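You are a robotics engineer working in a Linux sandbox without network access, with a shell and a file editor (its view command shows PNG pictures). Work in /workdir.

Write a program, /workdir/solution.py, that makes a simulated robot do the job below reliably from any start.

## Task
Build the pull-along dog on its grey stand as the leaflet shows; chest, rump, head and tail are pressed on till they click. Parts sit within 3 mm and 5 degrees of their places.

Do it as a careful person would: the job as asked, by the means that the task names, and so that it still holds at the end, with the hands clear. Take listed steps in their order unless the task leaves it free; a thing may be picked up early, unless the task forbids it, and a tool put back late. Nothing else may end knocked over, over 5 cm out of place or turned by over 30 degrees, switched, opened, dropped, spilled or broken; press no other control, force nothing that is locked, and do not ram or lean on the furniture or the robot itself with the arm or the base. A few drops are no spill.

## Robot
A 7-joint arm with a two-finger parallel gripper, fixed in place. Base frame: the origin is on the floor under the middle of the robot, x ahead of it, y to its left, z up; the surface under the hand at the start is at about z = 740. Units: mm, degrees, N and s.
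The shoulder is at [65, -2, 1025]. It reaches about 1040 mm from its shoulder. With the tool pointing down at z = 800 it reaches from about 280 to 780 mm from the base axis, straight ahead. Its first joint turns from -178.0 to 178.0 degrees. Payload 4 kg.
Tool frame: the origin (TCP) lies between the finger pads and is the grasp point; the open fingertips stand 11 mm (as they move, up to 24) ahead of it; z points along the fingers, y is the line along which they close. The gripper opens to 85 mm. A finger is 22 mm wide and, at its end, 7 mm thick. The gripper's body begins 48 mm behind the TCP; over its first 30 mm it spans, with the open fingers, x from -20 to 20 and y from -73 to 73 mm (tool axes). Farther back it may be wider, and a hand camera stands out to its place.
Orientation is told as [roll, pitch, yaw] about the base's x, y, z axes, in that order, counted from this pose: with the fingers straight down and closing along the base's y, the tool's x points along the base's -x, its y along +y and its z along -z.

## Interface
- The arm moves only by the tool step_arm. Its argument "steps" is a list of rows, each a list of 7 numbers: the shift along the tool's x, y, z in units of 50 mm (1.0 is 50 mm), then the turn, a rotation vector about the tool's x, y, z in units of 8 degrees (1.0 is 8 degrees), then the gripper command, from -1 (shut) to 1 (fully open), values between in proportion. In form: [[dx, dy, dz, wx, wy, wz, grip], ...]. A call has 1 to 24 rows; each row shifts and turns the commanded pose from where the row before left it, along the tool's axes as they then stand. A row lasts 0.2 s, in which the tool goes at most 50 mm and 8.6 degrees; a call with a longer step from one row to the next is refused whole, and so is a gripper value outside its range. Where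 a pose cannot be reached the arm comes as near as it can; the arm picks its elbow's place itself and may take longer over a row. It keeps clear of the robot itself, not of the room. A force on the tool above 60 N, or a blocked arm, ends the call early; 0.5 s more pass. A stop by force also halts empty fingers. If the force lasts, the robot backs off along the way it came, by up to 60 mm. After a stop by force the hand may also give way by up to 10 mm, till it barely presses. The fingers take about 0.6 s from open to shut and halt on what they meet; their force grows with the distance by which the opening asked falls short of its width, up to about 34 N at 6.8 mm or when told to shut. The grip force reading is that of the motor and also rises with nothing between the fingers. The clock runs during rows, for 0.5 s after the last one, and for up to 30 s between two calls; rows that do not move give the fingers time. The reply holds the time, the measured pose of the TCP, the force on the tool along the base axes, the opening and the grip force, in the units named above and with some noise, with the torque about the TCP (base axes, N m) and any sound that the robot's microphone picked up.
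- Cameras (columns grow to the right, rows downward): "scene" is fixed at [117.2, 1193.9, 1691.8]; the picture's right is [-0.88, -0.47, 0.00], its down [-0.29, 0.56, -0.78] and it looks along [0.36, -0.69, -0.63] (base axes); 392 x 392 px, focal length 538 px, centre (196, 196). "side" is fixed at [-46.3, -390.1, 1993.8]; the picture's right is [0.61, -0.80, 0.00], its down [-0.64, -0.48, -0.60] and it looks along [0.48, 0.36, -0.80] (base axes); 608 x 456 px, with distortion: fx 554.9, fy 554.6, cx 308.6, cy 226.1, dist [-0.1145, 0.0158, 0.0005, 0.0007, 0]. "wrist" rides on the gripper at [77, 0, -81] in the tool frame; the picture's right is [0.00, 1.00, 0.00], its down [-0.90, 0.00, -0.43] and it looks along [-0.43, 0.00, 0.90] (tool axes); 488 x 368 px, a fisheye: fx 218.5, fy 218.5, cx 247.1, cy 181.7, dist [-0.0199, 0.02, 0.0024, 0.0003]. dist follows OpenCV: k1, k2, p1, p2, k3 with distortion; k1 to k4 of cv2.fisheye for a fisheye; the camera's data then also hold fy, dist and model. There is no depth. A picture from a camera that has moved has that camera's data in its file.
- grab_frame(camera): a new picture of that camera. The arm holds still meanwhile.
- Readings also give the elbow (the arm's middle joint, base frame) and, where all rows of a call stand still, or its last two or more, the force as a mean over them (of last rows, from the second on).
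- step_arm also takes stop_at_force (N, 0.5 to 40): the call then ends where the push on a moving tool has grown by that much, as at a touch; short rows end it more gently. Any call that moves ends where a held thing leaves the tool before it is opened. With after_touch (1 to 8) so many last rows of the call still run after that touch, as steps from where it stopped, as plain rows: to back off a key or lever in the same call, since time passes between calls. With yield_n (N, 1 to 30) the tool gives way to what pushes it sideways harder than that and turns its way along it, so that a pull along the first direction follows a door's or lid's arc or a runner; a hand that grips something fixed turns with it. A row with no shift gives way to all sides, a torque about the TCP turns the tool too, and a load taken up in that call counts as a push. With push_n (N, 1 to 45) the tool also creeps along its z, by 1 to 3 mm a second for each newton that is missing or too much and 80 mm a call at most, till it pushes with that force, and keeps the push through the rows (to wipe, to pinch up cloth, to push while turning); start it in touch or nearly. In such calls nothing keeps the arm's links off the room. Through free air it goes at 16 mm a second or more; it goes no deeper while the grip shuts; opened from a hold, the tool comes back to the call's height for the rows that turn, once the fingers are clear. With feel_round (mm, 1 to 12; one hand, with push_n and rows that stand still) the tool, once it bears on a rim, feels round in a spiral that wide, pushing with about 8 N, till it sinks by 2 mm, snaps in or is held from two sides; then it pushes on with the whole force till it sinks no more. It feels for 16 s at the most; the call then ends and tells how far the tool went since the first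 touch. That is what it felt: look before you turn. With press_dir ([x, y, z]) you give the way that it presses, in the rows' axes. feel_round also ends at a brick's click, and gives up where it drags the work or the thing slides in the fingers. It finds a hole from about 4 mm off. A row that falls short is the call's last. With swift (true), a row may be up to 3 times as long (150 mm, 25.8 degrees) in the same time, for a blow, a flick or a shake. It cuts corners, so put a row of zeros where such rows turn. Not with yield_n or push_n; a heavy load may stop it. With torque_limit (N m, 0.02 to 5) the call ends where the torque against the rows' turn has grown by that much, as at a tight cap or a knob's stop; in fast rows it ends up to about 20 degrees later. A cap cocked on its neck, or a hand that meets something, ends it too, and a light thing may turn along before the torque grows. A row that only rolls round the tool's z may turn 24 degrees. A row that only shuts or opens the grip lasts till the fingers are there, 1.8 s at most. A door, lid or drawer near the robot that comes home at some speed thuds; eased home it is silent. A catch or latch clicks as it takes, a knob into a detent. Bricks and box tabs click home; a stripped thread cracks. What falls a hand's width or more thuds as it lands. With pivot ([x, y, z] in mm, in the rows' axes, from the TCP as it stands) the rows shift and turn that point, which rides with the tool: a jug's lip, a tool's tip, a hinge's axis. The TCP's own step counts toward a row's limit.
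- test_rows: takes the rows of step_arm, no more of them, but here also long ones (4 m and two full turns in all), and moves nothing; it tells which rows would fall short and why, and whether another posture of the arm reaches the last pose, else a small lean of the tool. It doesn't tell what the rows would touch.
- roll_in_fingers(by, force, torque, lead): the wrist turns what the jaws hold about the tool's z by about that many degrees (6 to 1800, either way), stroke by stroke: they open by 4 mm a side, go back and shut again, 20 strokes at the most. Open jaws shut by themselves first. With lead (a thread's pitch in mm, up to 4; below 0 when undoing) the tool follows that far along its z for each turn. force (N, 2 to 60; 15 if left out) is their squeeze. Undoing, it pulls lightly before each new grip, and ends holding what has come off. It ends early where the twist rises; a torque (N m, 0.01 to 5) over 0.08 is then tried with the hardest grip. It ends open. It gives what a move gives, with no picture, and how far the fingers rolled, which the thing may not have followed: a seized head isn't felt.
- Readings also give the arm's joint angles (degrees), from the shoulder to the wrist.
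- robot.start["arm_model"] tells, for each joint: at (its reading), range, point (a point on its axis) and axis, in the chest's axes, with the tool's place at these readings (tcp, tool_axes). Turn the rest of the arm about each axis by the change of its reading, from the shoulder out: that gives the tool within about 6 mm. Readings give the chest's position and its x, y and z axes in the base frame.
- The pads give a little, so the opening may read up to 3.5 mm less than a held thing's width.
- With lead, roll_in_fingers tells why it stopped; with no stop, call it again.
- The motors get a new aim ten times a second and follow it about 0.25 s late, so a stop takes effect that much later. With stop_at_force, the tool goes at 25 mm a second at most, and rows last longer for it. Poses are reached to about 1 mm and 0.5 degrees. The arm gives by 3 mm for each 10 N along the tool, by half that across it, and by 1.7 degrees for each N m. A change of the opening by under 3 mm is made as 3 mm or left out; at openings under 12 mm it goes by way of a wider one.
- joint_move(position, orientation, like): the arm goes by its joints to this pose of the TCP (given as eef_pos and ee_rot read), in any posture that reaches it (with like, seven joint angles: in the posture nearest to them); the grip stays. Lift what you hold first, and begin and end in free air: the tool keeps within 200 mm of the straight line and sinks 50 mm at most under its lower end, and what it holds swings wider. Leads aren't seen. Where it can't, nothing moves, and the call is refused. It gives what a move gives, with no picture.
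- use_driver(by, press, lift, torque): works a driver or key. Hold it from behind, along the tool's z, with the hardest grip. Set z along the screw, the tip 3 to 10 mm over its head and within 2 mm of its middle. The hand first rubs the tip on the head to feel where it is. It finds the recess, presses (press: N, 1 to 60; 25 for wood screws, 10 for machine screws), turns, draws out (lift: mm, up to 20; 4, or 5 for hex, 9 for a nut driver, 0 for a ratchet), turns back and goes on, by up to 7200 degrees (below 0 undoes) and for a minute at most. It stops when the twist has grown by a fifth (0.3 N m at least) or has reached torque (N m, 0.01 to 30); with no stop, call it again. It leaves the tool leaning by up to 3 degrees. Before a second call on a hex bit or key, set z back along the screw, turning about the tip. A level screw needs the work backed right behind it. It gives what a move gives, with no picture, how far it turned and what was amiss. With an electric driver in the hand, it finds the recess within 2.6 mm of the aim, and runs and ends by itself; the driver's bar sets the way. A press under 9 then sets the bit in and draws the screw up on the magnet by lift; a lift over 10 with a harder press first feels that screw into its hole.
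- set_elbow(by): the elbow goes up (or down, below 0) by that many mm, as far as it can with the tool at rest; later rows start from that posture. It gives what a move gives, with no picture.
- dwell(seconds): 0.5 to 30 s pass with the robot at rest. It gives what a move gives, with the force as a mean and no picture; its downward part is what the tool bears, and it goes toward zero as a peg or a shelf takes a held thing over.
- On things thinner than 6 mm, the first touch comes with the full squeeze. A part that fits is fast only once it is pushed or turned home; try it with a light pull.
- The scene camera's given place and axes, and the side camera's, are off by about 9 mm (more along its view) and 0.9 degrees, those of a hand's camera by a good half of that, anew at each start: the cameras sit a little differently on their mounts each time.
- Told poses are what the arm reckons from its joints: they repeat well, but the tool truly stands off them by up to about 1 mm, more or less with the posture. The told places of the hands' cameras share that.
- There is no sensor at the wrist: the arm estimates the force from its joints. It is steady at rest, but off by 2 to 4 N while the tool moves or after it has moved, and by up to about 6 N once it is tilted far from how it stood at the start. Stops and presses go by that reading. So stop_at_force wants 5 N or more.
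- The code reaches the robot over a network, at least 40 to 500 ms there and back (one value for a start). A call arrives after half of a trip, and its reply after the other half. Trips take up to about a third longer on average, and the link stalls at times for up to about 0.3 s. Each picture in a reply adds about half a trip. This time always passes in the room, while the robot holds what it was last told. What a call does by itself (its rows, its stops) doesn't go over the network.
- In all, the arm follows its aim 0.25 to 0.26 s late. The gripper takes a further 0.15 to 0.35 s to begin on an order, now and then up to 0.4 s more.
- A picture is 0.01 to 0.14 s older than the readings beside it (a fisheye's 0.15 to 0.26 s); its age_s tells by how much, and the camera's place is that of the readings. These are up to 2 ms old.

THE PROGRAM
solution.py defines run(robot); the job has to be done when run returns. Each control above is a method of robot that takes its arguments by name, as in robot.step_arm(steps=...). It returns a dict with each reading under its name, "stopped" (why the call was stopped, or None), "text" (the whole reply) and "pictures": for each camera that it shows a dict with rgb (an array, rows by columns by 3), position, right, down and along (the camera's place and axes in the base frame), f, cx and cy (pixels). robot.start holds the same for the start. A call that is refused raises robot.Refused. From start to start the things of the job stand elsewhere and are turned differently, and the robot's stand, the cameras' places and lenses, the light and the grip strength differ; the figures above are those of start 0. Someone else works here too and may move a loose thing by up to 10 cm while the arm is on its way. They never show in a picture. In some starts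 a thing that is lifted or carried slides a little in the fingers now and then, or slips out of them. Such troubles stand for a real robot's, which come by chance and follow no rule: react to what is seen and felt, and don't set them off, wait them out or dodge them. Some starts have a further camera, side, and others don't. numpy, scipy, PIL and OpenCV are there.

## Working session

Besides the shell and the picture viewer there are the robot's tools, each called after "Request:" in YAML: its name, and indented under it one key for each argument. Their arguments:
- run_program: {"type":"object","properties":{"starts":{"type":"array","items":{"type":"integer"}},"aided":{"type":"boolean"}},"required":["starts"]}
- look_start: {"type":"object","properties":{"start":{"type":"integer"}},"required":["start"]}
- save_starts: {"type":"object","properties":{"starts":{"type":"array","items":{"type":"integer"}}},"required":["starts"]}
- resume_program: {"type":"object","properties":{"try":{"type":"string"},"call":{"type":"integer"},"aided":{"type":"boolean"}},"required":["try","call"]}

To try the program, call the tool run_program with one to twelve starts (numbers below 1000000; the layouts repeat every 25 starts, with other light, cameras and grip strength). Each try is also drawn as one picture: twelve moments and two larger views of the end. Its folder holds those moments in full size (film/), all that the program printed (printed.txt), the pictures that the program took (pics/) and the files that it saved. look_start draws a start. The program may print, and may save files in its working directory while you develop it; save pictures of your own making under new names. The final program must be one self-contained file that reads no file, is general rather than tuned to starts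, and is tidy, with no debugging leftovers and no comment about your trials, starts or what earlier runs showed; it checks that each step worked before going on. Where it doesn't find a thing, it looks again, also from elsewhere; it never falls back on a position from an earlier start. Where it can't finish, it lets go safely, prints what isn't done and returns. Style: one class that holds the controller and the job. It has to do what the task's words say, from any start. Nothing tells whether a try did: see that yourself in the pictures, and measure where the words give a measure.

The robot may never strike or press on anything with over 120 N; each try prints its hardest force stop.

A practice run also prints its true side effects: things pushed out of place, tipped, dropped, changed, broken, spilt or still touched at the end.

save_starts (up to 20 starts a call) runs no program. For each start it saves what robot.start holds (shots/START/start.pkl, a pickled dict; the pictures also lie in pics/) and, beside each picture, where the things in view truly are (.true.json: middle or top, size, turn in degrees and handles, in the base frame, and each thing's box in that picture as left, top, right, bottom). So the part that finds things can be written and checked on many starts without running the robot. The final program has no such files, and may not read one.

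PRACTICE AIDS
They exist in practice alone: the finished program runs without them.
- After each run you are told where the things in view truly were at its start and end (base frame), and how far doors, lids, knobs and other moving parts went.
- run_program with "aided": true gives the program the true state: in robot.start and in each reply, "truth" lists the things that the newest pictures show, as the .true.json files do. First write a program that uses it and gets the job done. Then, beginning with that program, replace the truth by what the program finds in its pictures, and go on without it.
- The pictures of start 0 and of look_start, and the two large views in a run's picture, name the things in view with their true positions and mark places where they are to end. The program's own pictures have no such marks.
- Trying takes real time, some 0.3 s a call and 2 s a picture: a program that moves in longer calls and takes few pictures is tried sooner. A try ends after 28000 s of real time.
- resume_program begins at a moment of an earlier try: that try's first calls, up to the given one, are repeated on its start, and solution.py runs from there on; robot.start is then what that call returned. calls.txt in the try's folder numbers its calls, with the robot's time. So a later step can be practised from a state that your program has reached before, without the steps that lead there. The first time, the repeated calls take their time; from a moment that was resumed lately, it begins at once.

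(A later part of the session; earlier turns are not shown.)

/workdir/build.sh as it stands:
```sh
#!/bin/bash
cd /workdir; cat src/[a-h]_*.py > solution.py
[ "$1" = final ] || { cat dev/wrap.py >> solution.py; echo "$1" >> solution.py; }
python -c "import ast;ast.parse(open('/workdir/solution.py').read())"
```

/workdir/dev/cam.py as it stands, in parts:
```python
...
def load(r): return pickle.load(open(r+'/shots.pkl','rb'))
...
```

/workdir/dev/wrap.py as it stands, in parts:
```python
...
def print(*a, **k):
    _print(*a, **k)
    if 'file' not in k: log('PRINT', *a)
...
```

Request:
run_program:
  starts: [225,226,227,228,229,230,231,232,233,234,235,236]

```text
start 225: the program ran to its end; ended at 1188 s after 676 calls; force stops 0; side effects: none; picture: runs/034_start225/film.png
truly, at the start (base frame, mm): toy chassis middle [478.0, 386.0, 755.0], turned -175.0 degrees; pair of toy wheels middle [653.0, 371.0, 762.0], turned -91.0 degrees; pair of toy wheels middle [559.0, 518.0, 762.0], turned -81.0 degrees; toy collar middle [809.0, 605.0, 745.0], turned 159.0 degrees; toy ear middle [497.0, 95.0, 746.0], turned -30.0 degrees; toy ear middle [674.0, -7.0, 746.0], turned -39.0 degrees; toy dog chest middle [683.0, 278.0, 760.0], turned 13.0 degrees; spotted toy rump middle [531.0, -125.0, 762.0], turned -64.0 degrees; toy dog head middle [777.0, -83.0, 761.0], turned -108.0 degrees; toy tail middle [647.0, -266.0, 811.0], turned -98.0 degrees; peg block middle [654.0, -217.0, 765.0], turned -98.0 degrees
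truly, at the end (base frame, mm): toy chassis middle [600.0, 204.0, 785.0], turned -90.0 degrees; pair of toy wheels middle [601.0, 255.0, 782.0], turned -91.0 degrees; pair of toy wheels middle [601.0, 136.0, 782.0], turned -90.0 degrees; toy collar middle [601.0, 263.0, 837.0], turned 73.0 degrees; toy ear middle [585.0, 260.0, 870.0], turned -91.0 degrees; toy ear middle [616.0, 260.0, 870.0], turned 90.0 degrees; toy dog chest middle [601.0, 243.0, 823.0], turned -90.0 degrees; spotted toy rump middle [600.0, 147.0, 810.0], turned -90.0 degrees; toy dog head middle [601.0, 284.0, 863.0], turned -91.0 degrees; toy tail middle [600.0, 129.0, 853.0], turned -42.0 degrees
Setback: the ear slipped out of the fingers
Setback: the ear slipped out of the fingers
Setback: the tail shifted too far in the fingers
The dog is built.

start 226: the program ran to its end; ended at 726 s after 388 calls; force stops 0; side effects: none; picture: runs/034_start226/film.png
truly, at the start (base frame, mm): toy chassis middle [369.0, 263.0, 755.0], turned 61.0 degrees; pair of toy wheels middle [538.0, 247.0, 762.0], turned -102.0 degrees; pair of toy wheels middle [596.0, 359.0, 762.0], turned -93.0 degrees; toy collar middle [702.0, 364.0, 745.0], turned -94.0 degrees; toy ear middle [500.0, 64.0, 746.0], turned 177.0 degrees; toy ear middle [667.0, -211.0, 746.0], turned -153.0 degrees; toy dog chest middle [557.0, -69.0, 760.0], turned -135.0 degrees; spotted toy rump middle [356.0, -232.0, 762.0], turned 62.0 degrees; toy dog head middle [716.0, 9.0, 761.0], turned 29.0 degrees; toy tail middle [581.0, -318.0, 811.0], turned -112.0 degrees; peg block middle [600.0, -272.0, 765.0], turned -112.0 degrees
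truly, at the end (base frame, mm): toy chassis middle [601.0, 104.0, 785.0], turned -90.0 degrees; pair of toy wheels middle [602.0, 155.0, 782.0], turned -90.0 degrees; pair of toy wheels middle [601.0, 35.0, 782.0], turned -90.0 degrees; toy collar middle [601.0, 162.0, 837.0], turned -15.0 degrees; toy ear middle [585.0, 159.0, 870.0], turned -90.0 degrees; toy ear middle [616.0, 159.0, 870.0], turned 90.0 degrees; toy dog chest middle [601.0, 143.0, 823.0], turned -90.0 degrees; spotted toy rump middle [600.0, 47.0, 810.0], turned -90.0 degrees; toy dog head middle [601.0, 184.0, 863.0], turned -90.0 degrees; toy tail middle [600.0, 29.0, 853.0], turned 118.0 degrees; pull-along dog leaflet middle [910.0, 135.0, 873.0], turned -87.0 degrees
The dog is built.

start 227: the program ran to its end; ended at 802 s after 440 calls; force stops 0; side effects: none; picture: runs/034_start227/film.png
truly, at the start (base frame, mm): toy chassis middle [491.0, 364.0, 755.0], turned -138.0 degrees; pair of toy wheels middle [710.0, 198.0, 762.0], turned -74.0 degrees; pair of toy wheels middle [683.0, 379.0, 762.0], turned -114.0 degrees; toy collar middle [487.0, 546.0, 745.0], turned 9.0 degrees; toy ear middle [558.0, -363.0, 746.0], turned 14.0 degrees; toy ear middle [586.0, -52.0, 746.0], turned -125.0 degrees; toy dog chest middle [744.0, -63.0, 760.0], turned -106.0 degrees; spotted toy rump middle [418.0, -108.0, 762.0], turned -88.0 degrees; toy dog head middle [656.0, 11.0, 761.0], turned 57.0 degrees; toy tail middle [656.0, -219.0, 811.0], turned -72.0 degrees
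truly, at the end (base frame, mm): toy chassis middle [600.0, 104.0, 785.0], turned -90.0 degrees; pair of toy wheels middle [600.0, 155.0, 782.0], turned -90.0 degrees; pair of toy wheels middle [600.0, 35.0, 782.0], turned -90.0 degrees; toy collar middle [600.0, 163.0, 837.0], turned -96.0 degrees; toy ear middle [616.0, 159.0, 870.0], turned 91.0 degrees; toy ear middle [585.0, 160.0, 870.0], turned -90.0 degrees; toy dog chest middle [600.0, 143.0, 823.0], turned -90.0 degrees; spotted toy rump middle [600.0, 47.0, 810.0], turned -90.0 degrees; toy dog head middle [601.0, 184.0, 863.0], turned -91.0 degrees; toy tail middle [600.0, 29.0, 853.0], turned 115.0 degrees; peg block middle [640.0, -172.0, 765.0], turned -72.0 degrees; pull-along dog leaflet middle [912.0, 2.0, 873.0], turned -93.0 degrees
The dog is built.

start 228: the program ran to its end; ended at 690 s after 399 calls; force stops 0; side effects: none; picture: runs/034_start228/film.png
truly, at the start (base frame, mm): toy chassis middle [483.0, 288.0, 755.0], turned 167.0 degrees; pair of toy wheels middle [675.0, 270.0, 762.0], turned -89.0 degrees; pair of toy wheels middle [678.0, 342.0, 762.0], turned -90.0 degrees; toy collar middle [552.0, 414.0, 745.0], turned 143.0 degrees; toy ear middle [507.0, -57.0, 746.0], turned 85.0 degrees; toy ear middle [664.0, 68.0, 746.0], turned -175.0 degrees; toy dog chest middle [644.0, -11.0, 760.0], turned -175.0 degrees; spotted toy rump middle [454.0, -216.0, 762.0], turned -117.0 degrees; toy dog head middle [777.0, -212.0, 761.0], turned 120.0 degrees; toy tail middle [587.0, -267.0, 811.0], turned -116.0 degrees; peg block middle [609.0, -222.0, 765.0], turned -116.0 degrees
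truly, at the end (base frame, mm): toy chassis middle [600.0, 154.0, 785.0], turned -90.0 degrees; pair of toy wheels middle [600.0, 205.0, 782.0], turned 90.0 degrees; pair of toy wheels middle [601.0, 86.0, 782.0], turned -90.0 degrees; toy collar middle [600.0, 213.0, 837.0], turned 16.0 degrees; toy ear middle [616.0, 209.0, 870.0], turned 91.0 degrees; toy ear middle [585.0, 209.0, 870.0], turned -89.0 degrees; toy dog chest middle [600.0, 193.0, 823.0], turned -89.0 degrees; spotted toy rump middle [601.0, 97.0, 810.0], turned -90.0 degrees; toy dog head middle [600.0, 234.0, 863.0], turned -90.0 degrees; toy tail middle [601.0, 79.0, 853.0], turned 121.0 degrees; pull-along dog leaflet middle [876.0, 226.0, 873.0], turned -103.0 degrees
The dog is built.

start 229: the program ran to its end; ended at 908 s after 485 calls; force stops 0; side effects: none; picture: runs/034_start229/film.png
truly, at the start (base frame, mm): toy chassis middle [670.0, 524.0, 755.0], turned 29.0 degrees; pair of toy wheels middle [640.0, 279.0, 762.0], turned -91.0 degrees; pair of toy wheels middle [613.0, 389.0, 762.0], turned -57.0 degrees; toy collar middle [661.0, 184.0, 745.0], turned 58.0 degrees; toy ear middle [698.0, 21.0, 746.0], turned -55.0 degrees; toy ear middle [754.0, -24.0, 746.0], turned -57.0 degrees; toy dog chest middle [447.0, 119.0, 760.0], turned -118.0 degrees; spotted toy rump middle [454.0, -279.0, 762.0], turned -167.0 degrees; toy dog head middle [883.0, -162.0, 761.0], turned 141.0 degrees; toy tail middle [594.0, -195.0, 811.0], turned -122.0 degrees
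truly, at the end (base frame, mm): toy chassis middle [600.0, 104.0, 785.0], turned -91.0 degrees; pair of toy wheels middle [602.0, 155.0, 782.0], turned -91.0 degrees; pair of toy wheels middle [600.0, 35.0, 782.0], turned -91.0 degrees; toy collar middle [601.0, 162.0, 837.0], turned 103.0 degrees; toy ear middle [586.0, 159.0, 870.0], turned -92.0 degrees; toy ear middle [617.0, 158.0, 870.0], turned 90.0 degrees; toy dog chest middle [601.0, 143.0, 823.0], turned -91.0 degrees; spotted toy rump middle [600.0, 47.0, 810.0], turned -91.0 degrees; toy dog head middle [602.0, 183.0, 863.0], turned -91.0 degrees; toy tail middle [599.0, 29.0, 853.0], turned 111.0 degrees; peg block middle [621.0, -152.0, 765.0], turned -122.0 degrees
Setback: the ear slipped out of the fingers
The dog is built.

start 230: the program ran to its end; ended at 763 s after 426 calls; force stops 0; side effects: none; picture: runs/034_start230/film.png
truly, at the start (base frame, mm): toy chassis middle [511.0, 540.0, 755.0], turned -116.0 degrees; pair of toy wheels middle [697.0, 323.0, 762.0], turned -60.0 degrees; pair of toy wheels middle [567.0, 365.0, 762.0], turned -51.0 degrees; toy collar middle [377.0, 222.0, 745.0], turned -146.0 degrees; toy ear middle [666.0, 194.0, 746.0], turned -43.0 degrees; toy ear middle [606.0, 43.0, 746.0], turned 136.0 degrees; toy dog chest middle [739.0, -196.0, 760.0], turned 81.0 degrees; spotted toy rump middle [751.0, -36.0, 762.0], turned 63.0 degrees; toy dog head middle [476.0, 73.0, 761.0], turned -85.0 degrees; toy tail middle [661.0, -243.0, 811.0], turned -82.0 degrees; peg block middle [655.0, -194.0, 765.0], turned -82.0 degrees
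truly, at the end (base frame, mm): toy chassis middle [600.0, 204.0, 785.0], turned -91.0 degrees; pair of toy wheels middle [601.0, 255.0, 782.0], turned -91.0 degrees; pair of toy wheels middle [600.0, 136.0, 782.0], turned -91.0 degrees; toy collar middle [602.0, 263.0, 837.0], turned 32.0 degrees; toy ear middle [586.0, 259.0, 870.0], turned -90.0 degrees; toy ear middle [617.0, 259.0, 870.0], turned 89.0 degrees; toy dog chest middle [601.0, 243.0, 823.0], turned -91.0 degrees; spotted toy rump middle [600.0, 147.0, 810.0], turned -91.0 degrees; toy dog head middle [601.0, 284.0, 863.0], turned -90.0 degrees; toy tail middle [600.0, 129.0, 853.0], turned 117.0 degrees; peg block middle [655.0, -194.0, 765.0], turned -82.0 degrees
The dog is built.

start 231: the program ran to its end; ended at 939 s after 550 calls; force stops 1, the hardest at 60 N; side effects: none; picture: runs/034_start231/film.png
truly, at the start (base frame, mm): toy chassis middle [438.0, 330.0, 755.0], turned -92.0 degrees; pair of toy wheels middle [603.0, 116.0, 762.0], turned -109.0 degrees; pair of toy wheels middle [682.0, 252.0, 762.0], turned -88.0 degrees; toy collar middle [834.0, 369.0, 745.0], turned -88.0 degrees; toy ear middle [764.0, -354.0, 746.0], turned -33.0 degrees; toy ear middle [575.0, -446.0, 746.0], turned -110.0 degrees; toy dog chest middle [483.0, 104.0, 760.0], turned -46.0 degrees; spotted toy rump middle [451.0, -358.0, 762.0], turned -94.0 degrees; toy dog head middle [626.0, -154.0, 761.0], turned 43.0 degrees; toy tail middle [618.0, -377.0, 811.0], turned -73.0 degrees; peg block middle [604.0, -329.0, 765.0], turned -73.0 degrees
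truly, at the end (base frame, mm): toy chassis middle [600.0, 4.0, 785.0], turned -90.0 degrees; pair of toy wheels middle [601.0, 55.0, 782.0], turned -91.0 degrees; pair of toy wheels middle [600.0, -64.0, 782.0], turned -90.0 degrees; toy collar middle [601.0, 63.0, 837.0], turned -179.0 degrees; toy ear middle [585.0, 60.0, 871.0], turned -92.0 degrees; toy ear middle [616.0, 60.0, 870.0], turned 90.0 degrees; toy dog chest middle [601.0, 43.0, 823.0], turned -90.0 degrees; spotted toy rump middle [600.0, -53.0, 810.0], turned -90.0 degrees; toy dog head middle [601.0, 84.0, 863.0], turned -91.0 degrees; toy tail middle [600.0, -71.0, 853.0], turned 123.0 degrees; peg block middle [604.0, -329.0, 765.0], turned -73.0 degrees; pull-along dog leaflet middle [885.0, 35.0, 873.0], turned -97.0 degrees
Setback: a move was stopped: stopped in row 2: the force on the tool passed its limit at 60 N (the readings are from after the stop); the commanded pose is now the measured one
The dog is built.

start 232: the program ran to its end; ended at 803 s after 467 calls; force stops 0; side effects: none; picture: runs/034_start232/film.png
truly, at the start (base frame, mm): toy chassis middle [412.0, 169.0, 755.0], turned -123.0 degrees; pair of toy wheels middle [552.0, 298.0, 762.0], turned -78.0 degrees; pair of toy wheels middle [671.0, 349.0, 762.0], turned -105.0 degrees; toy collar middle [484.0, 445.0, 745.0], turned -157.0 degrees; toy ear middle [753.0, -110.0, 746.0], turned 58.0 degrees; toy ear middle [678.0, -15.0, 746.0], turned 35.0 degrees; toy dog chest middle [500.0, -52.0, 760.0], turned -70.0 degrees; spotted toy rump middle [484.0, -261.0, 762.0], turned -141.0 degrees; toy dog head middle [874.0, -308.0, 761.0], turned 85.0 degrees; toy tail middle [704.0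, -279.0, 811.0], turned -66.0 degrees; peg block middle [684.0, -233.0, 765.0], turned -66.0 degrees
truly, at the end (base frame, mm): toy chassis middle [600.0, 104.0, 785.0], turned -90.0 degrees; pair of toy wheels middle [600.0, 155.0, 782.0], turned -90.0 degrees; pair of toy wheels middle [601.0, 34.0, 782.0], turned -90.0 degrees; toy collar middle [600.0, 163.0, 837.0], turned 77.0 degrees; toy ear middle [616.0, 159.0, 870.0], turned 91.0 degrees; toy ear middle [585.0, 158.0, 870.0], turned -89.0 degrees; toy dog chest middle [600.0, 143.0, 823.0], turned -90.0 degrees; spotted toy rump middle [601.0, 47.0, 810.0], turned -90.0 degrees; toy dog head middle [600.0, 183.0, 863.0], turned -89.0 degrees; toy tail middle [601.0, 29.0, 853.0], turned 123.0 degrees; peg block middle [684.0, -233.0, 765.0], turned -66.0 degrees; pull-along dog leaflet middle [863.0, 193.0, 873.0], turned -88.0 degrees
The dog is built.

start 233: the program ran to its end; ended at 755 s after 380 calls; force stops 0; side effects: none; picture: runs/034_start233/film.png
truly, at the start (base frame, mm): toy chassis middle [491.0, 215.0, 755.0], turned -49.0 degrees; pair of toy wheels middle [721.0, 206.0, 762.0], turned -108.0 degrees; pair of toy wheels middle [667.0, 361.0, 762.0], turned -104.0 degrees; toy collar middle [557.0, 354.0, 745.0], turned -24.0 degrees; toy ear middle [548.0, 18.0, 746.0], turned 141.0 degrees; toy ear middle [622.0, -413.0, 746.0], turned 133.0 degrees; toy dog chest middle [394.0, -292.0, 760.0], turned -131.0 degrees; spotted toy rump middle [409.0, -132.0, 762.0], turned 78.0 degrees; toy dog head middle [636.0, -100.0, 761.0], turned -84.0 degrees; toy tail middle [641.0, -295.0, 811.0], turned -68.0 degrees; peg block middle [623.0, -248.0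, 765.0], turned -68.0 degrees
truly, at the end (base frame, mm): toy chassis middle [650.0, 54.0, 785.0], turned -89.0 degrees; pair of toy wheels middle [650.0, 105.0, 782.0], turned -89.0 degrees; pair of toy wheels middle [651.0, -15.0, 782.0], turned -89.0 degrees; toy collar middle [649.0, 112.0, 837.0], turned -116.0 degrees; toy ear middle [634.0, 109.0, 871.0], turned -90.0 degrees; toy ear middle [665.0, 109.0, 870.0], turned 92.0 degrees; toy dog chest middle [650.0, 93.0, 823.0], turned -89.0 degrees; spotted toy rump middle [651.0, -3.0, 810.0], turned -89.0 degrees; toy dog head middle [649.0, 134.0, 863.0], turned -89.0 degrees; toy tail middle [651.0, -21.0, 853.0], turned 120.0 degrees; peg block middle [623.0, -248.0, 765.0], turned -68.0 degrees
The dog is built.

start 234: the program ran to its end; ended at 893 s after 483 calls; force stops 0; side effects: none; picture: runs/034_start234/film.png
truly, at the start (base frame, mm): toy chassis middle [521.0, 280.0, 755.0], turned 75.0 degrees; pair of toy wheels middle [656.0, 199.0, 762.0], turned -96.0 degrees; pair of toy wheels middle [649.0, 421.0, 762.0], turned -98.0 degrees; toy collar middle [518.0, 545.0, 745.0], turned 156.0 degrees; toy ear middle [751.0, -184.0, 746.0], turned -101.0 degrees; toy ear middle [700.0, -178.0, 746.0], turned -117.0 degrees; toy dog chest middle [500.0, -48.0, 760.0], turned -83.0 degrees; spotted toy rump middle [405.0, -251.0, 762.0], turned 72.0 degrees; toy dog head middle [509.0, 103.0, 761.0], turned 131.0 degrees; toy tail middle [610.0, -367.0, 811.0], turned -116.0 degrees
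truly, at the end (base frame, mm): toy chassis middle [600.0, 104.0, 785.0], turned -90.0 degrees; pair of toy wheels middle [600.0, 35.0, 782.0], turned -90.0 degrees; pair of toy wheels middle [601.0, 155.0, 782.0], turned -90.0 degrees; toy collar middle [602.0, 163.0, 837.0], turned 48.0 degrees; toy ear middle [616.0, 159.0, 870.0], turned 90.0 degrees; toy ear middle [586.0, 159.0, 870.0], turned -89.0 degrees; toy dog chest middle [601.0, 143.0, 823.0], turned -90.0 degrees; spotted toy rump middle [600.0, 47.0, 810.0], turned -90.0 degrees; toy dog head middle [601.0, 184.0, 863.0], turned -90.0 degrees; toy tail middle [600.0, 29.0, 853.0], turned 116.0 degrees; pull-along dog leaflet middle [861.0, 117.0, 873.0], turned -88.0 degrees
The dog is built.

start 235: the program ran to its end; ended at 773 s after 395 calls; force stops 0; side effects: none; picture: runs/034_start235/film.png
truly, at the start (base frame, mm): toy chassis middle [517.0, 514.0, 755.0], turned 74.0 degrees; pair of toy wheels middle [676.0, 342.0, 762.0], turned -93.0 degrees; pair of toy wheels middle [754.0, 437.0, 762.0], turned -100.0 degrees; toy collar middle [436.0, 323.0, 745.0], turned -83.0 degrees; toy ear middle [554.0, -119.0, 746.0], turned 1.0 degrees; toy ear middle [699.0, -110.0, 746.0], turned 102.0 degrees; toy dog chest middle [588.0, -278.0, 760.0], turned -2.0 degrees; spotted toy rump middle [723.0, 42.0, 762.0], turned 2.0 degrees; toy dog head middle [775.0, 131.0, 761.0], turned 135.0 degrees; toy tail middle [838.0, -268.0, 811.0], turned -73.0 degrees
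truly, at the end (base frame, mm): toy chassis middle [651.0, 154.0, 785.0], turned -90.0 degrees; pair of toy wheels middle [651.0, 205.0, 782.0], turned 90.0 degrees; pair of toy wheels middle [651.0, 85.0, 782.0], turned -90.0 degrees; toy collar middle [650.0, 213.0, 837.0], turned 170.0 degrees; toy ear middle [666.0, 209.0, 870.0], turned 90.0 degrees; toy ear middle [635.0, 209.0, 870.0], turned -90.0 degrees; toy dog chest middle [651.0, 193.0, 823.0], turned -90.0 degrees; spotted toy rump middle [651.0, 97.0, 810.0], turned -90.0 degrees; toy dog head middle [651.0, 233.0, 863.0], turned -90.0 degrees; toy tail middle [651.0, 79.0, 853.0], turned 59.0 degrees
The dog is built.

start 236: the program ran to its end; ended at 739 s after 407 calls; force stops 0; side effects: none; picture: runs/034_start236/film.png
truly, at the start (base frame, mm): toy chassis middle [418.0, 97.0, 755.0], turned -173.0 degrees; pair of toy wheels middle [639.0, 233.0, 762.0], turned -93.0 degrees; pair of toy wheels middle [743.0, 308.0, 762.0], turned -91.0 degrees; toy collar middle [647.0, 307.0, 745.0], turned -11.0 degrees; toy ear middle [599.0, -390.0, 746.0], turned -102.0 degrees; toy ear middle [518.0, -67.0, 746.0], turned -124.0 degrees; toy dog chest middle [725.0, 0.0, 760.0], turned -122.0 degrees; spotted toy rump middle [542.0, -196.0, 762.0], turned 136.0 degrees; toy dog head middle [655.0, -136.0, 761.0], turned -106.0 degrees; toy tail middle [775.0, -305.0, 811.0], turned -116.0 degrees
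truly, at the end (base frame, mm): toy chassis middle [600.0, 54.0, 785.0], turned -90.0 degrees; pair of toy wheels middle [602.0, 105.0, 782.0], turned -91.0 degrees; pair of toy wheels middle [601.0, -15.0, 782.0], turned -90.0 degrees; toy collar middle [601.0, 112.0, 837.0], turned -74.0 degrees; toy ear middle [616.0, 108.0, 870.0], turned 90.0 degrees; toy ear middle [585.0, 109.0, 870.0], turned -91.0 degrees; toy dog chest middle [601.0, 93.0, 823.0], turned -90.0 degrees; spotted toy rump middle [600.0, -3.0, 810.0], turned -90.0 degrees; toy dog head middle [601.0, 133.0, 863.0], turned -90.0 degrees; toy tail middle [600.0, -21.0, 853.0], turned 29.0 degrees; pull-along dog leaflet middle [901.0, 125.0, 873.0], turned -92.0 degrees
The dog is built.
```

```bash
cd /workdir && ls runs/034_start231 runs/034_start231/film; ls runs/034_start231/pics | wc -l; head -5 runs/034_start231/calls.txt; grep -n -i "limit\|stopped" runs/034_start231/calls.txt | cut -c1-220 | head -20; cat dev/state.py; cat dev/show.py | head -40
```

```text
runs/034_start231:
calls.txt
film
film.png
pics
printed.txt
solution.py

runs/034_start231/film:
00_0s.png
01_46s.png
02_86s.png
03_125s.png
04_161s.png
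05_225s.png
06_286s.png
07_398s.png
08_495s.png
09_690s.png
10_808s.png
11_939s.png
200
1 1.2 s step_arm
2 2.0 s step_arm
3 5.5 s joint_move
4 8.3 s step_arm
5 9.1 s step_arm
# python dev/state.py RUN shot -> code that preloads what the program believed after that shot
__name__='x'
exec(open('/workdir/dev/show.py').read())
c=shots(sys.argv[1])[int(sys.argv[2])]
print('STATE =',repr(([(k,T.round(5).tolist(),bool(h),bool(b),bool(a)) for k,T,h,b,a in c['after']],c['mount'].round(6).tolist())))
print('# call',c['call'],file=sys.stderr)
# python dev/show.py RUN shot[:kind[:width]] ...   -> dev/m.png ; outlines of the things as believed at the NEXT shot (or at this one with ^)
exec(open('/workdir/dev/off.py').read())
import glob
def shots(run):
    d=glob.glob(f'/workdir/runs/{run}*')[0];f=open(d+'/views.pkl','rb');S=[]
    while True:
        try: c=pickle.load(f)
        except EOFError: return S
        c['rgb']=cv2.imdecode(c['rgb'],1);S.append(c)
def state(c,after=False):
    v=V();v.mount=c['mount'].copy()
    for k,T,h,b,a in c['after' if after and 'after' in c else 'items']:
        it=thing(k,T.copy());it.held,it.built,it.askew=h,b,a;v.items.append(it)
        if h: v.load=it
    v.tool=pose(c['tcp'],c['R']);v.gap=c['gap']
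    return v
def full(v,view,n=520,lines=True):
    im=cv2.resize(view.lens['rgb'],None,fx=n/368,fy=n/368,interpolation=cv2.INTER_CUBIC);s=n/368
    for it in v.items if lines else []:
        for p in v.outline(view,it,v.items+[view.hand]).pixels: cv2.circle(im,(int((p[0]+.5)*s*16-8),int((p[1]+.5)*s*16-8)),10,(0,255,0),-1,cv2.LINE_AA,4)
    return im
def tile(ims,cols,name='/workdir/dev/m.png'):
    h=max(i.shape[0] for i in ims);w=max(i.shape[1] for i in ims);cols=min(cols,len(ims));rows=-(-len(ims)//cols);o=np.zeros((h*rows,w*cols,3),np.uint8)
    for k,i in enumerate(ims): o[k//cols*h:k//cols*h+i.shape[0],k%cols*w:k%cols*w+i.shape[1]]=i
    cv2.imwrite(name,o[...,::-1])
if __name__=='__main__':
    S=shots(sys.argv[1]);ims=[]
    for a in sys.argv[2:]:
        p=a.split(':');c=S[int(p[0].rstrip('^r'))];v=state(c,'^' not in p[0]);view=mk(v,c)
        if len(p)>1:
            its=[i for i in v.items if i.kind in p[1].split(',')]
            if p[1]=='held': its=[i for i in v.items if i.held]
            its=[min([i for i in its if i.kind==k],key=lambda i:np.linalg.norm(apply(v.placed(i,view),np.zeros(3))-c['tcp'])) for k in {i.kind for i in its}]
            im=overlay(v,view,its,float(p[2]) if len(p)>2 else None)
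        else: im=full(v,view,400,'r' not in p[0])
        im=np.ascontiguousarray(im);cv2.putText(im,a,(4,14),0,.5,(255,255,0));ims.append(im)
    tile(ims,3 if len(ims)!=4 else 2)
```

View /workdir/runs/034_start231/film.png

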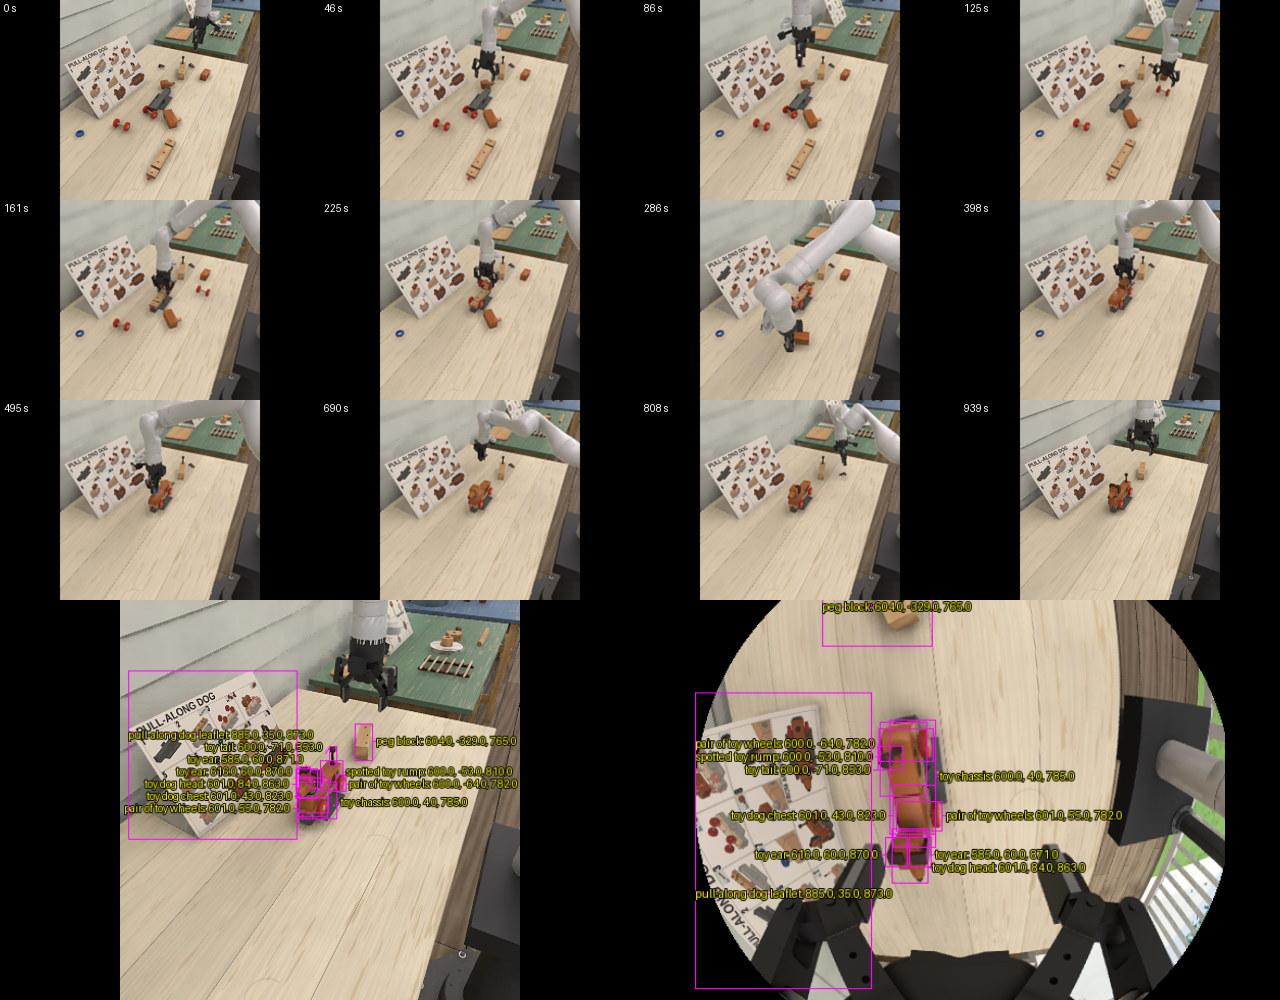

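```bash
cd /workdir/runs/034_start231 && cat printed.txt; ls pics | head -4; cat pics/$(ls pics | grep json | sed -n 5p) | head -c 900; echo; python - <<'E'
import re,json,glob
calls=[l.split() for l in open('calls.txt')]
g=[(int(c[0]),float(c[1])) for c in calls if c[3]=='grab_frame']
js=sorted(glob.glob('pics/*wrist.json'))
print(len(g),len(js))
for (n,t),j in zip(g,js[-len(g):]):
    d=json.load(open(j)); print(j[5:8],n,t,[round(x) for x in d['position']],[round(x,1) for x in d['along']],end=' | ')
E
```

```text
Setback: a move was stopped: stopped in row 2: the force on the tool passed its limit at 60 N (the readings are from after the stop); the commanded pose is now the measured one
The dog is built.
000_scene.json
000_scene.png
000_side.json
000_side.png
{"position": [512.6, -324.8, 1101.3], "right": [-0.908, 0.4189, -0.0014], "down": [0.3767, 0.8181, 0.4345], "along": [0.1832, 0.3941, -0.9007], "f": 218.5, "cx": 247.1, "cy": 181.7, "fy": 218.5, "dist": [-0.0199, 0.02, 0.0024, 0.0003], "model": "fisheye", "age_s": 0.177}
97 98
008 7 10.2 [362, -486, 1102] [0.3, 0.3, -0.9] | 013 11 14.6 [513, -325, 1101] [0.2, 0.4, -0.9] | 018 15 19.1 [594, -119, 1101] [0.0, 0.4, -0.9] | 023 19 24.0 [597, 100, 1101] [-0.1, 0.4, -0.9] | 027 23 28.7 [520, 308, 1102] [-0.3, 0.3, -0.9] | 034 28 47.0 [602, -147, 928] [0.0, 0.7, -0.8] | 039 32 54.2 [744, -5, 929] [-0.7, 0.0, -0.8] | 045 37 62.3 [602, 139, 928] [0.0, -0.7, -0.8] | 057 46 96.9 [578, 43, 902] [0.1, 0.4, -0.9] | 066 53 106.1 [577, 44, 888] [0.1, 0.4, -0.9] | 072 58 114.5 [400, -252, 888] [0.1, 0.4, -0.9] | 086 69 137.9 [434, 215, 902] [0.0, 0.4, -0.9] | 094 76 148.0 [434, 215, 887] [0.0, 0.4, -0.9] | 099 80 154.7 [601, -113, 916] [-0.0, 0.4, -0.9] | 102 83 157.6 [601, -112, 895] [-0.0, 0.4, -0.9] | 106 86 161.3 [600, -112,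 878] [0.0, 0.4, -0.9] | 111 91 167.0 [600, -112, 932] [0.0, 0.4, -0.9] | 117 96 174.3 [401, -252, 904] [0.1, 0.4, -0.9] | 125 103 182.7 [399, -252, 888] [0.1, 0.4, -0.9] | 129 107 189.8 [599, -23, 905] [0.0, 0.4, -0.9] | 133 110 192.8 [601, -21, 884] [0.0, 0.4, -0.9] | 136 113 196.2 [600, -22, 869] [0.0, 0.4, -0.9] | 142 118 201.9 [599, -21, 923] [0.0, 0.4, -0.9] | 147 123 209.5 [685, 175, 903] [-0.0, 0.4, -0.9] | 155 130 218.1 [685, 175, 888] [-0.0, 0.4, -0.9] | 161 135 226.5 [600, -144, 903] [0.0, 0.5, -0.9] | 164 138 229.4 [600, -143, 884] [0.0, 0.4, -0.9] | 167 141 231.5 [603, -144, 882] [-0.0, 0.4, -0.9] | 170 144 235.0 [602, -143, 867] [0.0, 0.4, -0.9] | 176 149 240.7 [600, -144, 920] [0.0, 0.4, -0.9] | 183 155 253.0 [507, 156, 913] [-0.3, -0.3, -0.9] | 190 162 262.6 [509, 155, 897] [-0.3, -0.3, -0.9] | 196 167 271.4 [522, 216, 899] [-0.1, 0.4, -0.9] | 207 177 292.2 [440, 444, 815] [0.3, -0.9, -0.3] | 215 184 301.6 [453, 405, 816] [0.3, -0.9, -0.3] | 220 189 310.9 [487, 384, 967] [-0.2, 0.3, -0.9] | 233 201 335.3 [526, 439, 920] [-0.3, -0.3, -0.9] | 241 208 344.4 [525, 440, 903] [-0.3, -0.3, -0.9] | 246 213 352.6 [600, 128, 952] [0.0, -0.4, -0.9] | 250 216 355.6 [601, 129, 930] [0.0, -0.4, -0.9] | 253 219 359.3 [600, 128, 911] [0.0, -0.4, -0.9] | 264 229 379.4 [445, -435, 919] [0.0, 0.4, -0.9] | 271 236 388.8 [447, -435, 903] [0.0, 0.4, -0.9] | 275 240 396.0 [603, -137, 954] [0.0, 0.4, -0.9] | 279 243 399.0 [602, -138, 932] [0.0, 0.4, -0.9] | 293 256 429.0 [829, 366, 924] [0.1, 0.0, -1.0] | 300 263 438.6 [853, 379, 916] [0.1, 0.0, -1.0] | 306 268 448.6 [473, 380, 915] [-0.0, 0.1, -1.0] | 318 279 469.6 [404, 375, 901] [0.4, -0.1, -0.9] | 325 286 478.7 [404, 371, 885] [0.4, -0.1, -0.9] | 330 291 489.7 [681, 63, 991] [-0.5, -0.0, -0.9] | 333 294 492.6 [680, 64, 970]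 [-0.4, -0.0, -0.9] | 338 298 499.6 [678, 64, 954] [-0.4, -0.0, -0.9] | 342 302 503.7 [679, 64, 962] [-0.4, -0.0, -0.9] | 345 305 506.1 [659, 63, 981] [-0.3, 0.0, -1.0] | 348 308 511.1 [661, 64, 949] [-0.3, -0.0, -1.0] | 353 313 517.3 [652, 64, 1001] [-0.3, -0.0, -1.0] | 361 320 531.6 [636, -147, 936] [0.1, 0.1, -1.0] | 368 327 540.5 [657, -128, 929] [0.1, 0.1, -1.0] | 375 333 557.5 [604, 44, 1035] [-0.0, -0.1, -1.0] | 378 336 560.4 [600, 44, 1013] [0.0, -0.1, -1.0] | 393 350 602.1 [789, -378, 917] [-0.1, 0.1, -1.0] | 408 364 624.6 [600, -155, 985] [0.0, 0.6, -0.8] | 412 368 631.5 [750, -7, 985] [-0.7, 0.0, -0.8] | 416 372 638.7 [603, 143, 985] [-0.0, -0.6, -0.8] | 422 378 652.2 [521, 307, 1101] [-0.3, 0.3, -0.9] | 427 382 656.8 [596, 102, 1102] [-0.1, 0.4, -0.9] | 431 386 661.5 [594, -119, 1101] [0.0, 0.4, -0.9] | 435 390 666.9 [512, -324, 1102] [0.2, 0.4, -0.9] | 439 394 671.9 [362, -485, 1101] [0.3, 0.3, -0.9] | 444 399 681.3 [704, -395, 905] [0.4, 0.2, -0.9] | 452 406 690.4 [715, -406, 892] [0.4, 0.2, -0.9] | 458 412 704.6 [519, -166, 890] [-0.5, -0.2, -0.9] | 467 421 720.4 [480, -271, 918] [-0.1, 0.4, -0.9] | 475 428 729.4 [488, -233, 918] [-0.1, 0.4, -0.9] | 480 433 738.9 [467, 67, 993] [0.7, -0.1, -0.7] | 483 436 741.9 [468, 67, 972] [0.7, -0.0, -0.7] | 486 439 745.9 [472, 67, 955] [0.7, -0.0, -0.7] | 491 444 752.4 [453, 68, 1005] [0.7, -0.0, -0.7] | 499 451 767.2 [622, -510, 915] [-0.2, 0.3, -0.9] | 504 456 776.0 [630, -467, 924] [-0.2, 0.1, -1.0] | 511 463 785.4 [641, -470, 910] [-0.2, 0.1, -1.0] | 516 468 797.3 [420, -430, 903] [0.1, 0.4, -0.9] | 530 481 830.4 [396, -452, 903] [0.4, 0.4, -0.8] | 537 488 839.8 [435, -427, 914] [0.4, 0.4, -0.8] | 542 493 849.5 [714, 62, 1022] [-0.5, -0.0, -0.8] | 546 496 852.5 [715, 63, 1001] [-0.5, -0.0, -0.8] | 549 499 857.0 [710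, 62, 981] [-0.5, -0.0, -0.8] | 554 504 863.3 [717, 62, 1034] [-0.5, -0.0, -0.8] | 559 509 871.9 [638, -452, 990] [-0.1, 0.4, -0.9] | 566 516 881.5 [636, -453, 974] [-0.1, 0.4, -0.9] | 572 522 894.9 [563, -4, 1029] [0.2, -0.4, -0.9] | 576 525 897.9 [562, -3, 1008] [0.2, -0.4, -0.9] | 579 528 902.6 [563, -2, 976] [0.2, -0.4, -0.9] | 590 539 918.9 [602, 92, 1018] [-0.0, -0.4, -0.9] | 595 544 927.3 [749, -8, 986] [-0.6, 0.0, -0.8] | 599 548 934.5 [600, -155, 986] [0.0, 0.7, -0.8] | 
```

```bash
cd /workdir/runs/034_start231 && sed -n 336,364p calls.txt | tr '\n' ';'; ls pics | sed -n '120,140p' | tr '\n' ' '; python -c "
import cv2
im=cv2.imread('pics/393_wrist.png');cv2.imwrite('/workdir/dev/m.png',cv2.resize(im,None,fx=2,fy=2,interpolation=cv2.INTER_CUBIC))"
```

```text
336 560.4 s grab_frame;337 562.9 s step_arm;338 576.8 s step_arm;339 578.3 s step_arm;340 580.8 s step_arm;341 581.9 s step_arm;342 583.5 s step_arm;343 588.5 s step_arm;344 589.6 s step_arm;345 593.1 s joint_move;346 598.2 s step_arm;347 599.2 s step_arm;348 601.0 s step_arm;349 602.1 s dwell;350 602.1 s grab_frame;351 604.1 s step_arm;352 605.1 s step_arm;353 607.2 s step_arm;354 609.5 s step_arm;355 610.4 s step_arm;356 611.6 s step_arm;357 613.5 s step_arm;358 614.7 s step_arm;359 616.7 s step_arm;360 617.8 s step_arm;361 622.7 s step_arm;362 623.5 s step_arm;363 624.5 s dwell;364 624.6 s grab_frame;353_wrist.png 361_wrist.json 361_wrist.png 368_wrist.json 368_wrist.png 375_wrist.json 375_wrist.png 378_wrist.json 378_wrist.png 393_wrist.json 393_wrist.png 408_wrist.json 408_wrist.png 412_wrist.json 412_wrist.png 416_wrist.json 416_wrist.png 422_wrist.json 422_wrist.png 427_wrist.json 427_wrist.png 
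```

View /workdir/dev/m.png

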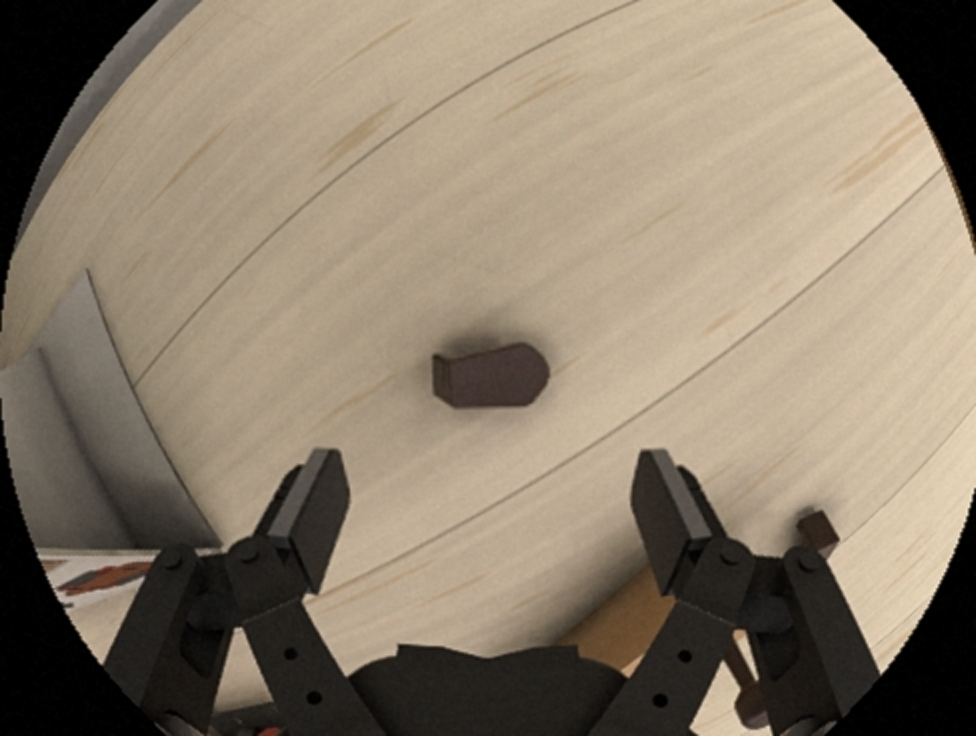

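```bash
cd /workdir && cp solution.py dev/final034.py && ./build.sh "VERBOSE = True"
```

```text
(no output)
```

Request:
run_program:
  starts: [231]

```text
start 231: the program ran to its end; ended at 832 s after 482 calls; force stops 0; side effects: none; picture: runs/035_start231/film.png
truly, at the start (base frame, mm): toy chassis middle [438.0, 330.0, 755.0], turned -92.0 degrees; pair of toy wheels middle [603.0, 116.0, 762.0], turned -109.0 degrees; pair of toy wheels middle [682.0, 252.0, 762.0], turned -88.0 degrees; toy collar middle [834.0, 369.0, 745.0], turned -88.0 degrees; toy ear middle [764.0, -354.0, 746.0], turned -33.0 degrees; toy ear middle [575.0, -446.0, 746.0], turned -110.0 degrees; toy dog chest middle [483.0, 104.0, 760.0], turned -46.0 degrees; spotted toy rump middle [451.0, -358.0, 762.0], turned -94.0 degrees; toy dog head middle [626.0, -154.0, 761.0], turned 43.0 degrees; toy tail middle [618.0, -377.0, 811.0], turned -73.0 degrees; peg block middle [604.0, -329.0, 765.0], turned -73.0 degrees
truly, at the end (base frame, mm): toy chassis middle [600.0, 4.0, 785.0], turned -90.0 degrees; pair of toy wheels middle [601.0, 55.0, 782.0], turned -90.0 degrees; pair of toy wheels middle [601.0, -65.0, 782.0], turned -90.0 degrees; toy collar middle [600.0, 62.0, 837.0], turned 166.0 degrees; toy ear middle [585.0, 60.0, 870.0], turned -90.0 degrees; toy ear middle [616.0, 59.0, 870.0], turned 90.0 degrees; toy dog chest middle [600.0, 43.0, 823.0], turned -90.0 degrees; spotted toy rump middle [601.0, -53.0, 810.0], turned -90.0 degrees; toy dog head middle [600.0, 84.0, 863.0], turned -90.0 degrees; toy tail middle [601.0, -71.0, 853.0], turned 122.0 degrees; peg block middle [604.0, -329.0, 765.0], turned -73.0 degrees; pull-along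 dog leaflet middle [885.0, 35.0, 873.0], turned -97.0 degrees
The dog is built.
```

```bash
cd /workdir && cat > solution.py <<'E'
def run(robot):
    print(robot.start["text"])
    for c in ("wrist", "scene", "side"):
        try: robot.grab_frame(camera=c)
        except robot.Refused: pass
E
grep -n "ear" runs/035_start231/log.txt | head -12 | cut -c1-200
```

```text
281:[216 353s]     step_arm5 {'push_n': 18, 'press_dir': [0.02, 0.0, 1.0]} p=[600.6, 52.3, 830.0] F=[-4.4, 1.0, 16.2] gap=40.0 gf=41.8 heard: snap
316:[241 398s]     step_arm5 {'push_n': 10, 'press_dir': [0.01, -0.01, 1.0], 'feel_round': 4} p=[602.1, -52.5, 829.7] F=[-1.0, 0.9, 0.3] gap=40.0 gf=41.8 the tool went since the first touch: [0.4, 0.2
424:[321 545s]     step_arm5 {'push_n': 10, 'press_dir': [0.49, 0.0, 0.87], 'feel_round': 4} p=[603.9, 70.6, 882.6] F=[-1.3, -1.2, -0.1] gap=40.0 gf=41.8 the tool went since the first touch: [3.7, 0.8
432:[325 552s]   plan ear@[ 765.  -353.8  745.8] e=0.90 w48 tip[  0   4 -15] tilt 15>3 final=False 
439:[331 568s]   reidentify [v] ear@[ 764.4 -354.3  745.7] e=0.87 -> ear@[ 764.4 -354.3  745.7] e=0.87 0.3s
440:[331 568s] take ear@[ 764.4 -354.3  745.7] e=0.87 T[ 5 23 -6] 48.48
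459:[346 592s]   plan ear@[ 460.3 -195.4  746. ] e=0.81 w20 tip[0 7 0] tilt 43>23 final=True 
466:[352 606s]   reidentify [v] ear@[ 460.1 -195.1  745.9] e=0.84 -> ear@[ 460.1 -195.1  745.9] e=0.84 0.4s
467:[352 606s] take ear@[ 460.1 -195.1  745.9] e=0.84 T[ 0 17 23] 20.40
499:[377 647s]    seat ear 1.0
501:[377 647s]   plan ear@[ 576.9 -444.2  746.1] e=0.82 w20 tip[0 1 4] tilt 21>21 final=False 
509:[384 662s]   reidentify [v] ear@[ 576.5 -444.   746.1] e=0.54 -> ear@[ 576.  -446.9  746. ] e=0.86 0.3s
```

Request:
resume_program:
  try: "034_start231"
  call: 355

```text
start 231: the program ran to its end; ended at 611 s after 3 calls; force stops 1, the hardest at 60 N; side effects: pup ear1 is still touched; picture: runs/036_start231/film.png
truly, at the start (base frame, mm): toy chassis middle [438.0, 330.0, 755.0], turned -92.0 degrees; pair of toy wheels middle [603.0, 116.0, 762.0], turned -109.0 degrees; pair of toy wheels middle [682.0, 252.0, 762.0], turned -88.0 degrees; toy collar middle [834.0, 369.0, 745.0], turned -88.0 degrees; toy ear middle [764.0, -354.0, 746.0], turned -33.0 degrees; toy ear middle [575.0, -446.0, 746.0], turned -110.0 degrees; toy dog chest middle [483.0, 104.0, 760.0], turned -46.0 degrees; spotted toy rump middle [451.0, -358.0, 762.0], turned -94.0 degrees; toy dog head middle [626.0, -154.0, 761.0], turned 43.0 degrees; toy tail middle [618.0, -377.0, 811.0], turned -73.0 degrees; peg block middle [604.0, -329.0, 765.0], turned -73.0 degrees
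truly, at the end (base frame, mm): toy chassis middle [600.0, 4.0, 785.0], turned -90.0 degrees; pair of toy wheels middle [600.0, 55.0, 782.0], turned -91.0 degrees; pair of toy wheels middle [600.0, -64.0, 782.0], turned -90.0 degrees; toy ear middle [769.0, -377.0, 746.0], turned -33.0 degrees; toy ear middle [575.0, -446.0, 746.0], turned -110.0 degrees; toy dog chest middle [600.0, 43.0, 823.0], turned -90.0 degrees; spotted toy rump middle [600.0, -53.0, 810.0], turned -90.0 degrees; toy dog head middle [601.0, 84.0, 863.0], turned -91.0 degrees; toy tail middle [618.0, -377.0, 811.0], turned -73.0 degrees; peg block middle [604.0, -329.0, 765.0], turned -73.0 degrees; pull-along dog leaflet middle [885.0, 35.0, 873.0], turned -97.0 degrees
t: 610.4
eef_pos: [757.7, -355.7, 775.3]
ee_rot: [-0.6, 15.6, 146.5]
force: [-0.7, -0.1, 7.8]
ft_torque: [-0.44, 0.25, -0.21]
finger_gap: 28.0
gripper_force: 2.1
joint angles: [-26.9, 71.3, -1.0, 34.8, 2.6, 58.4, -7.9]
elbow: [413.2, -185.0, 1160.2]
joints allow a turn about the tool's z of: [180.0, -190.0]
chest position: [-0.3, -0.0, 1024.7]
chest axes: [[1.0, 0.0, 0.0003], [0.0, 1.0, 0.0], [-0.0003, 0.0, 1.0]]
stops so far: 1, the hardest at 60 N
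stopped in row 2: the force on the tool passed its limit at 60 N (the readings are from after the stop); the commanded pose is now the measured one
```

```bash
cd /workdir && ./build.sh final; ls runs | tail -2; ls runs/036*/pics
```

```text
035_start231
036_start231
400_wrist.json
400_wrist.png
401_scene.json
401_scene.png
402_side.json
402_side.png
```

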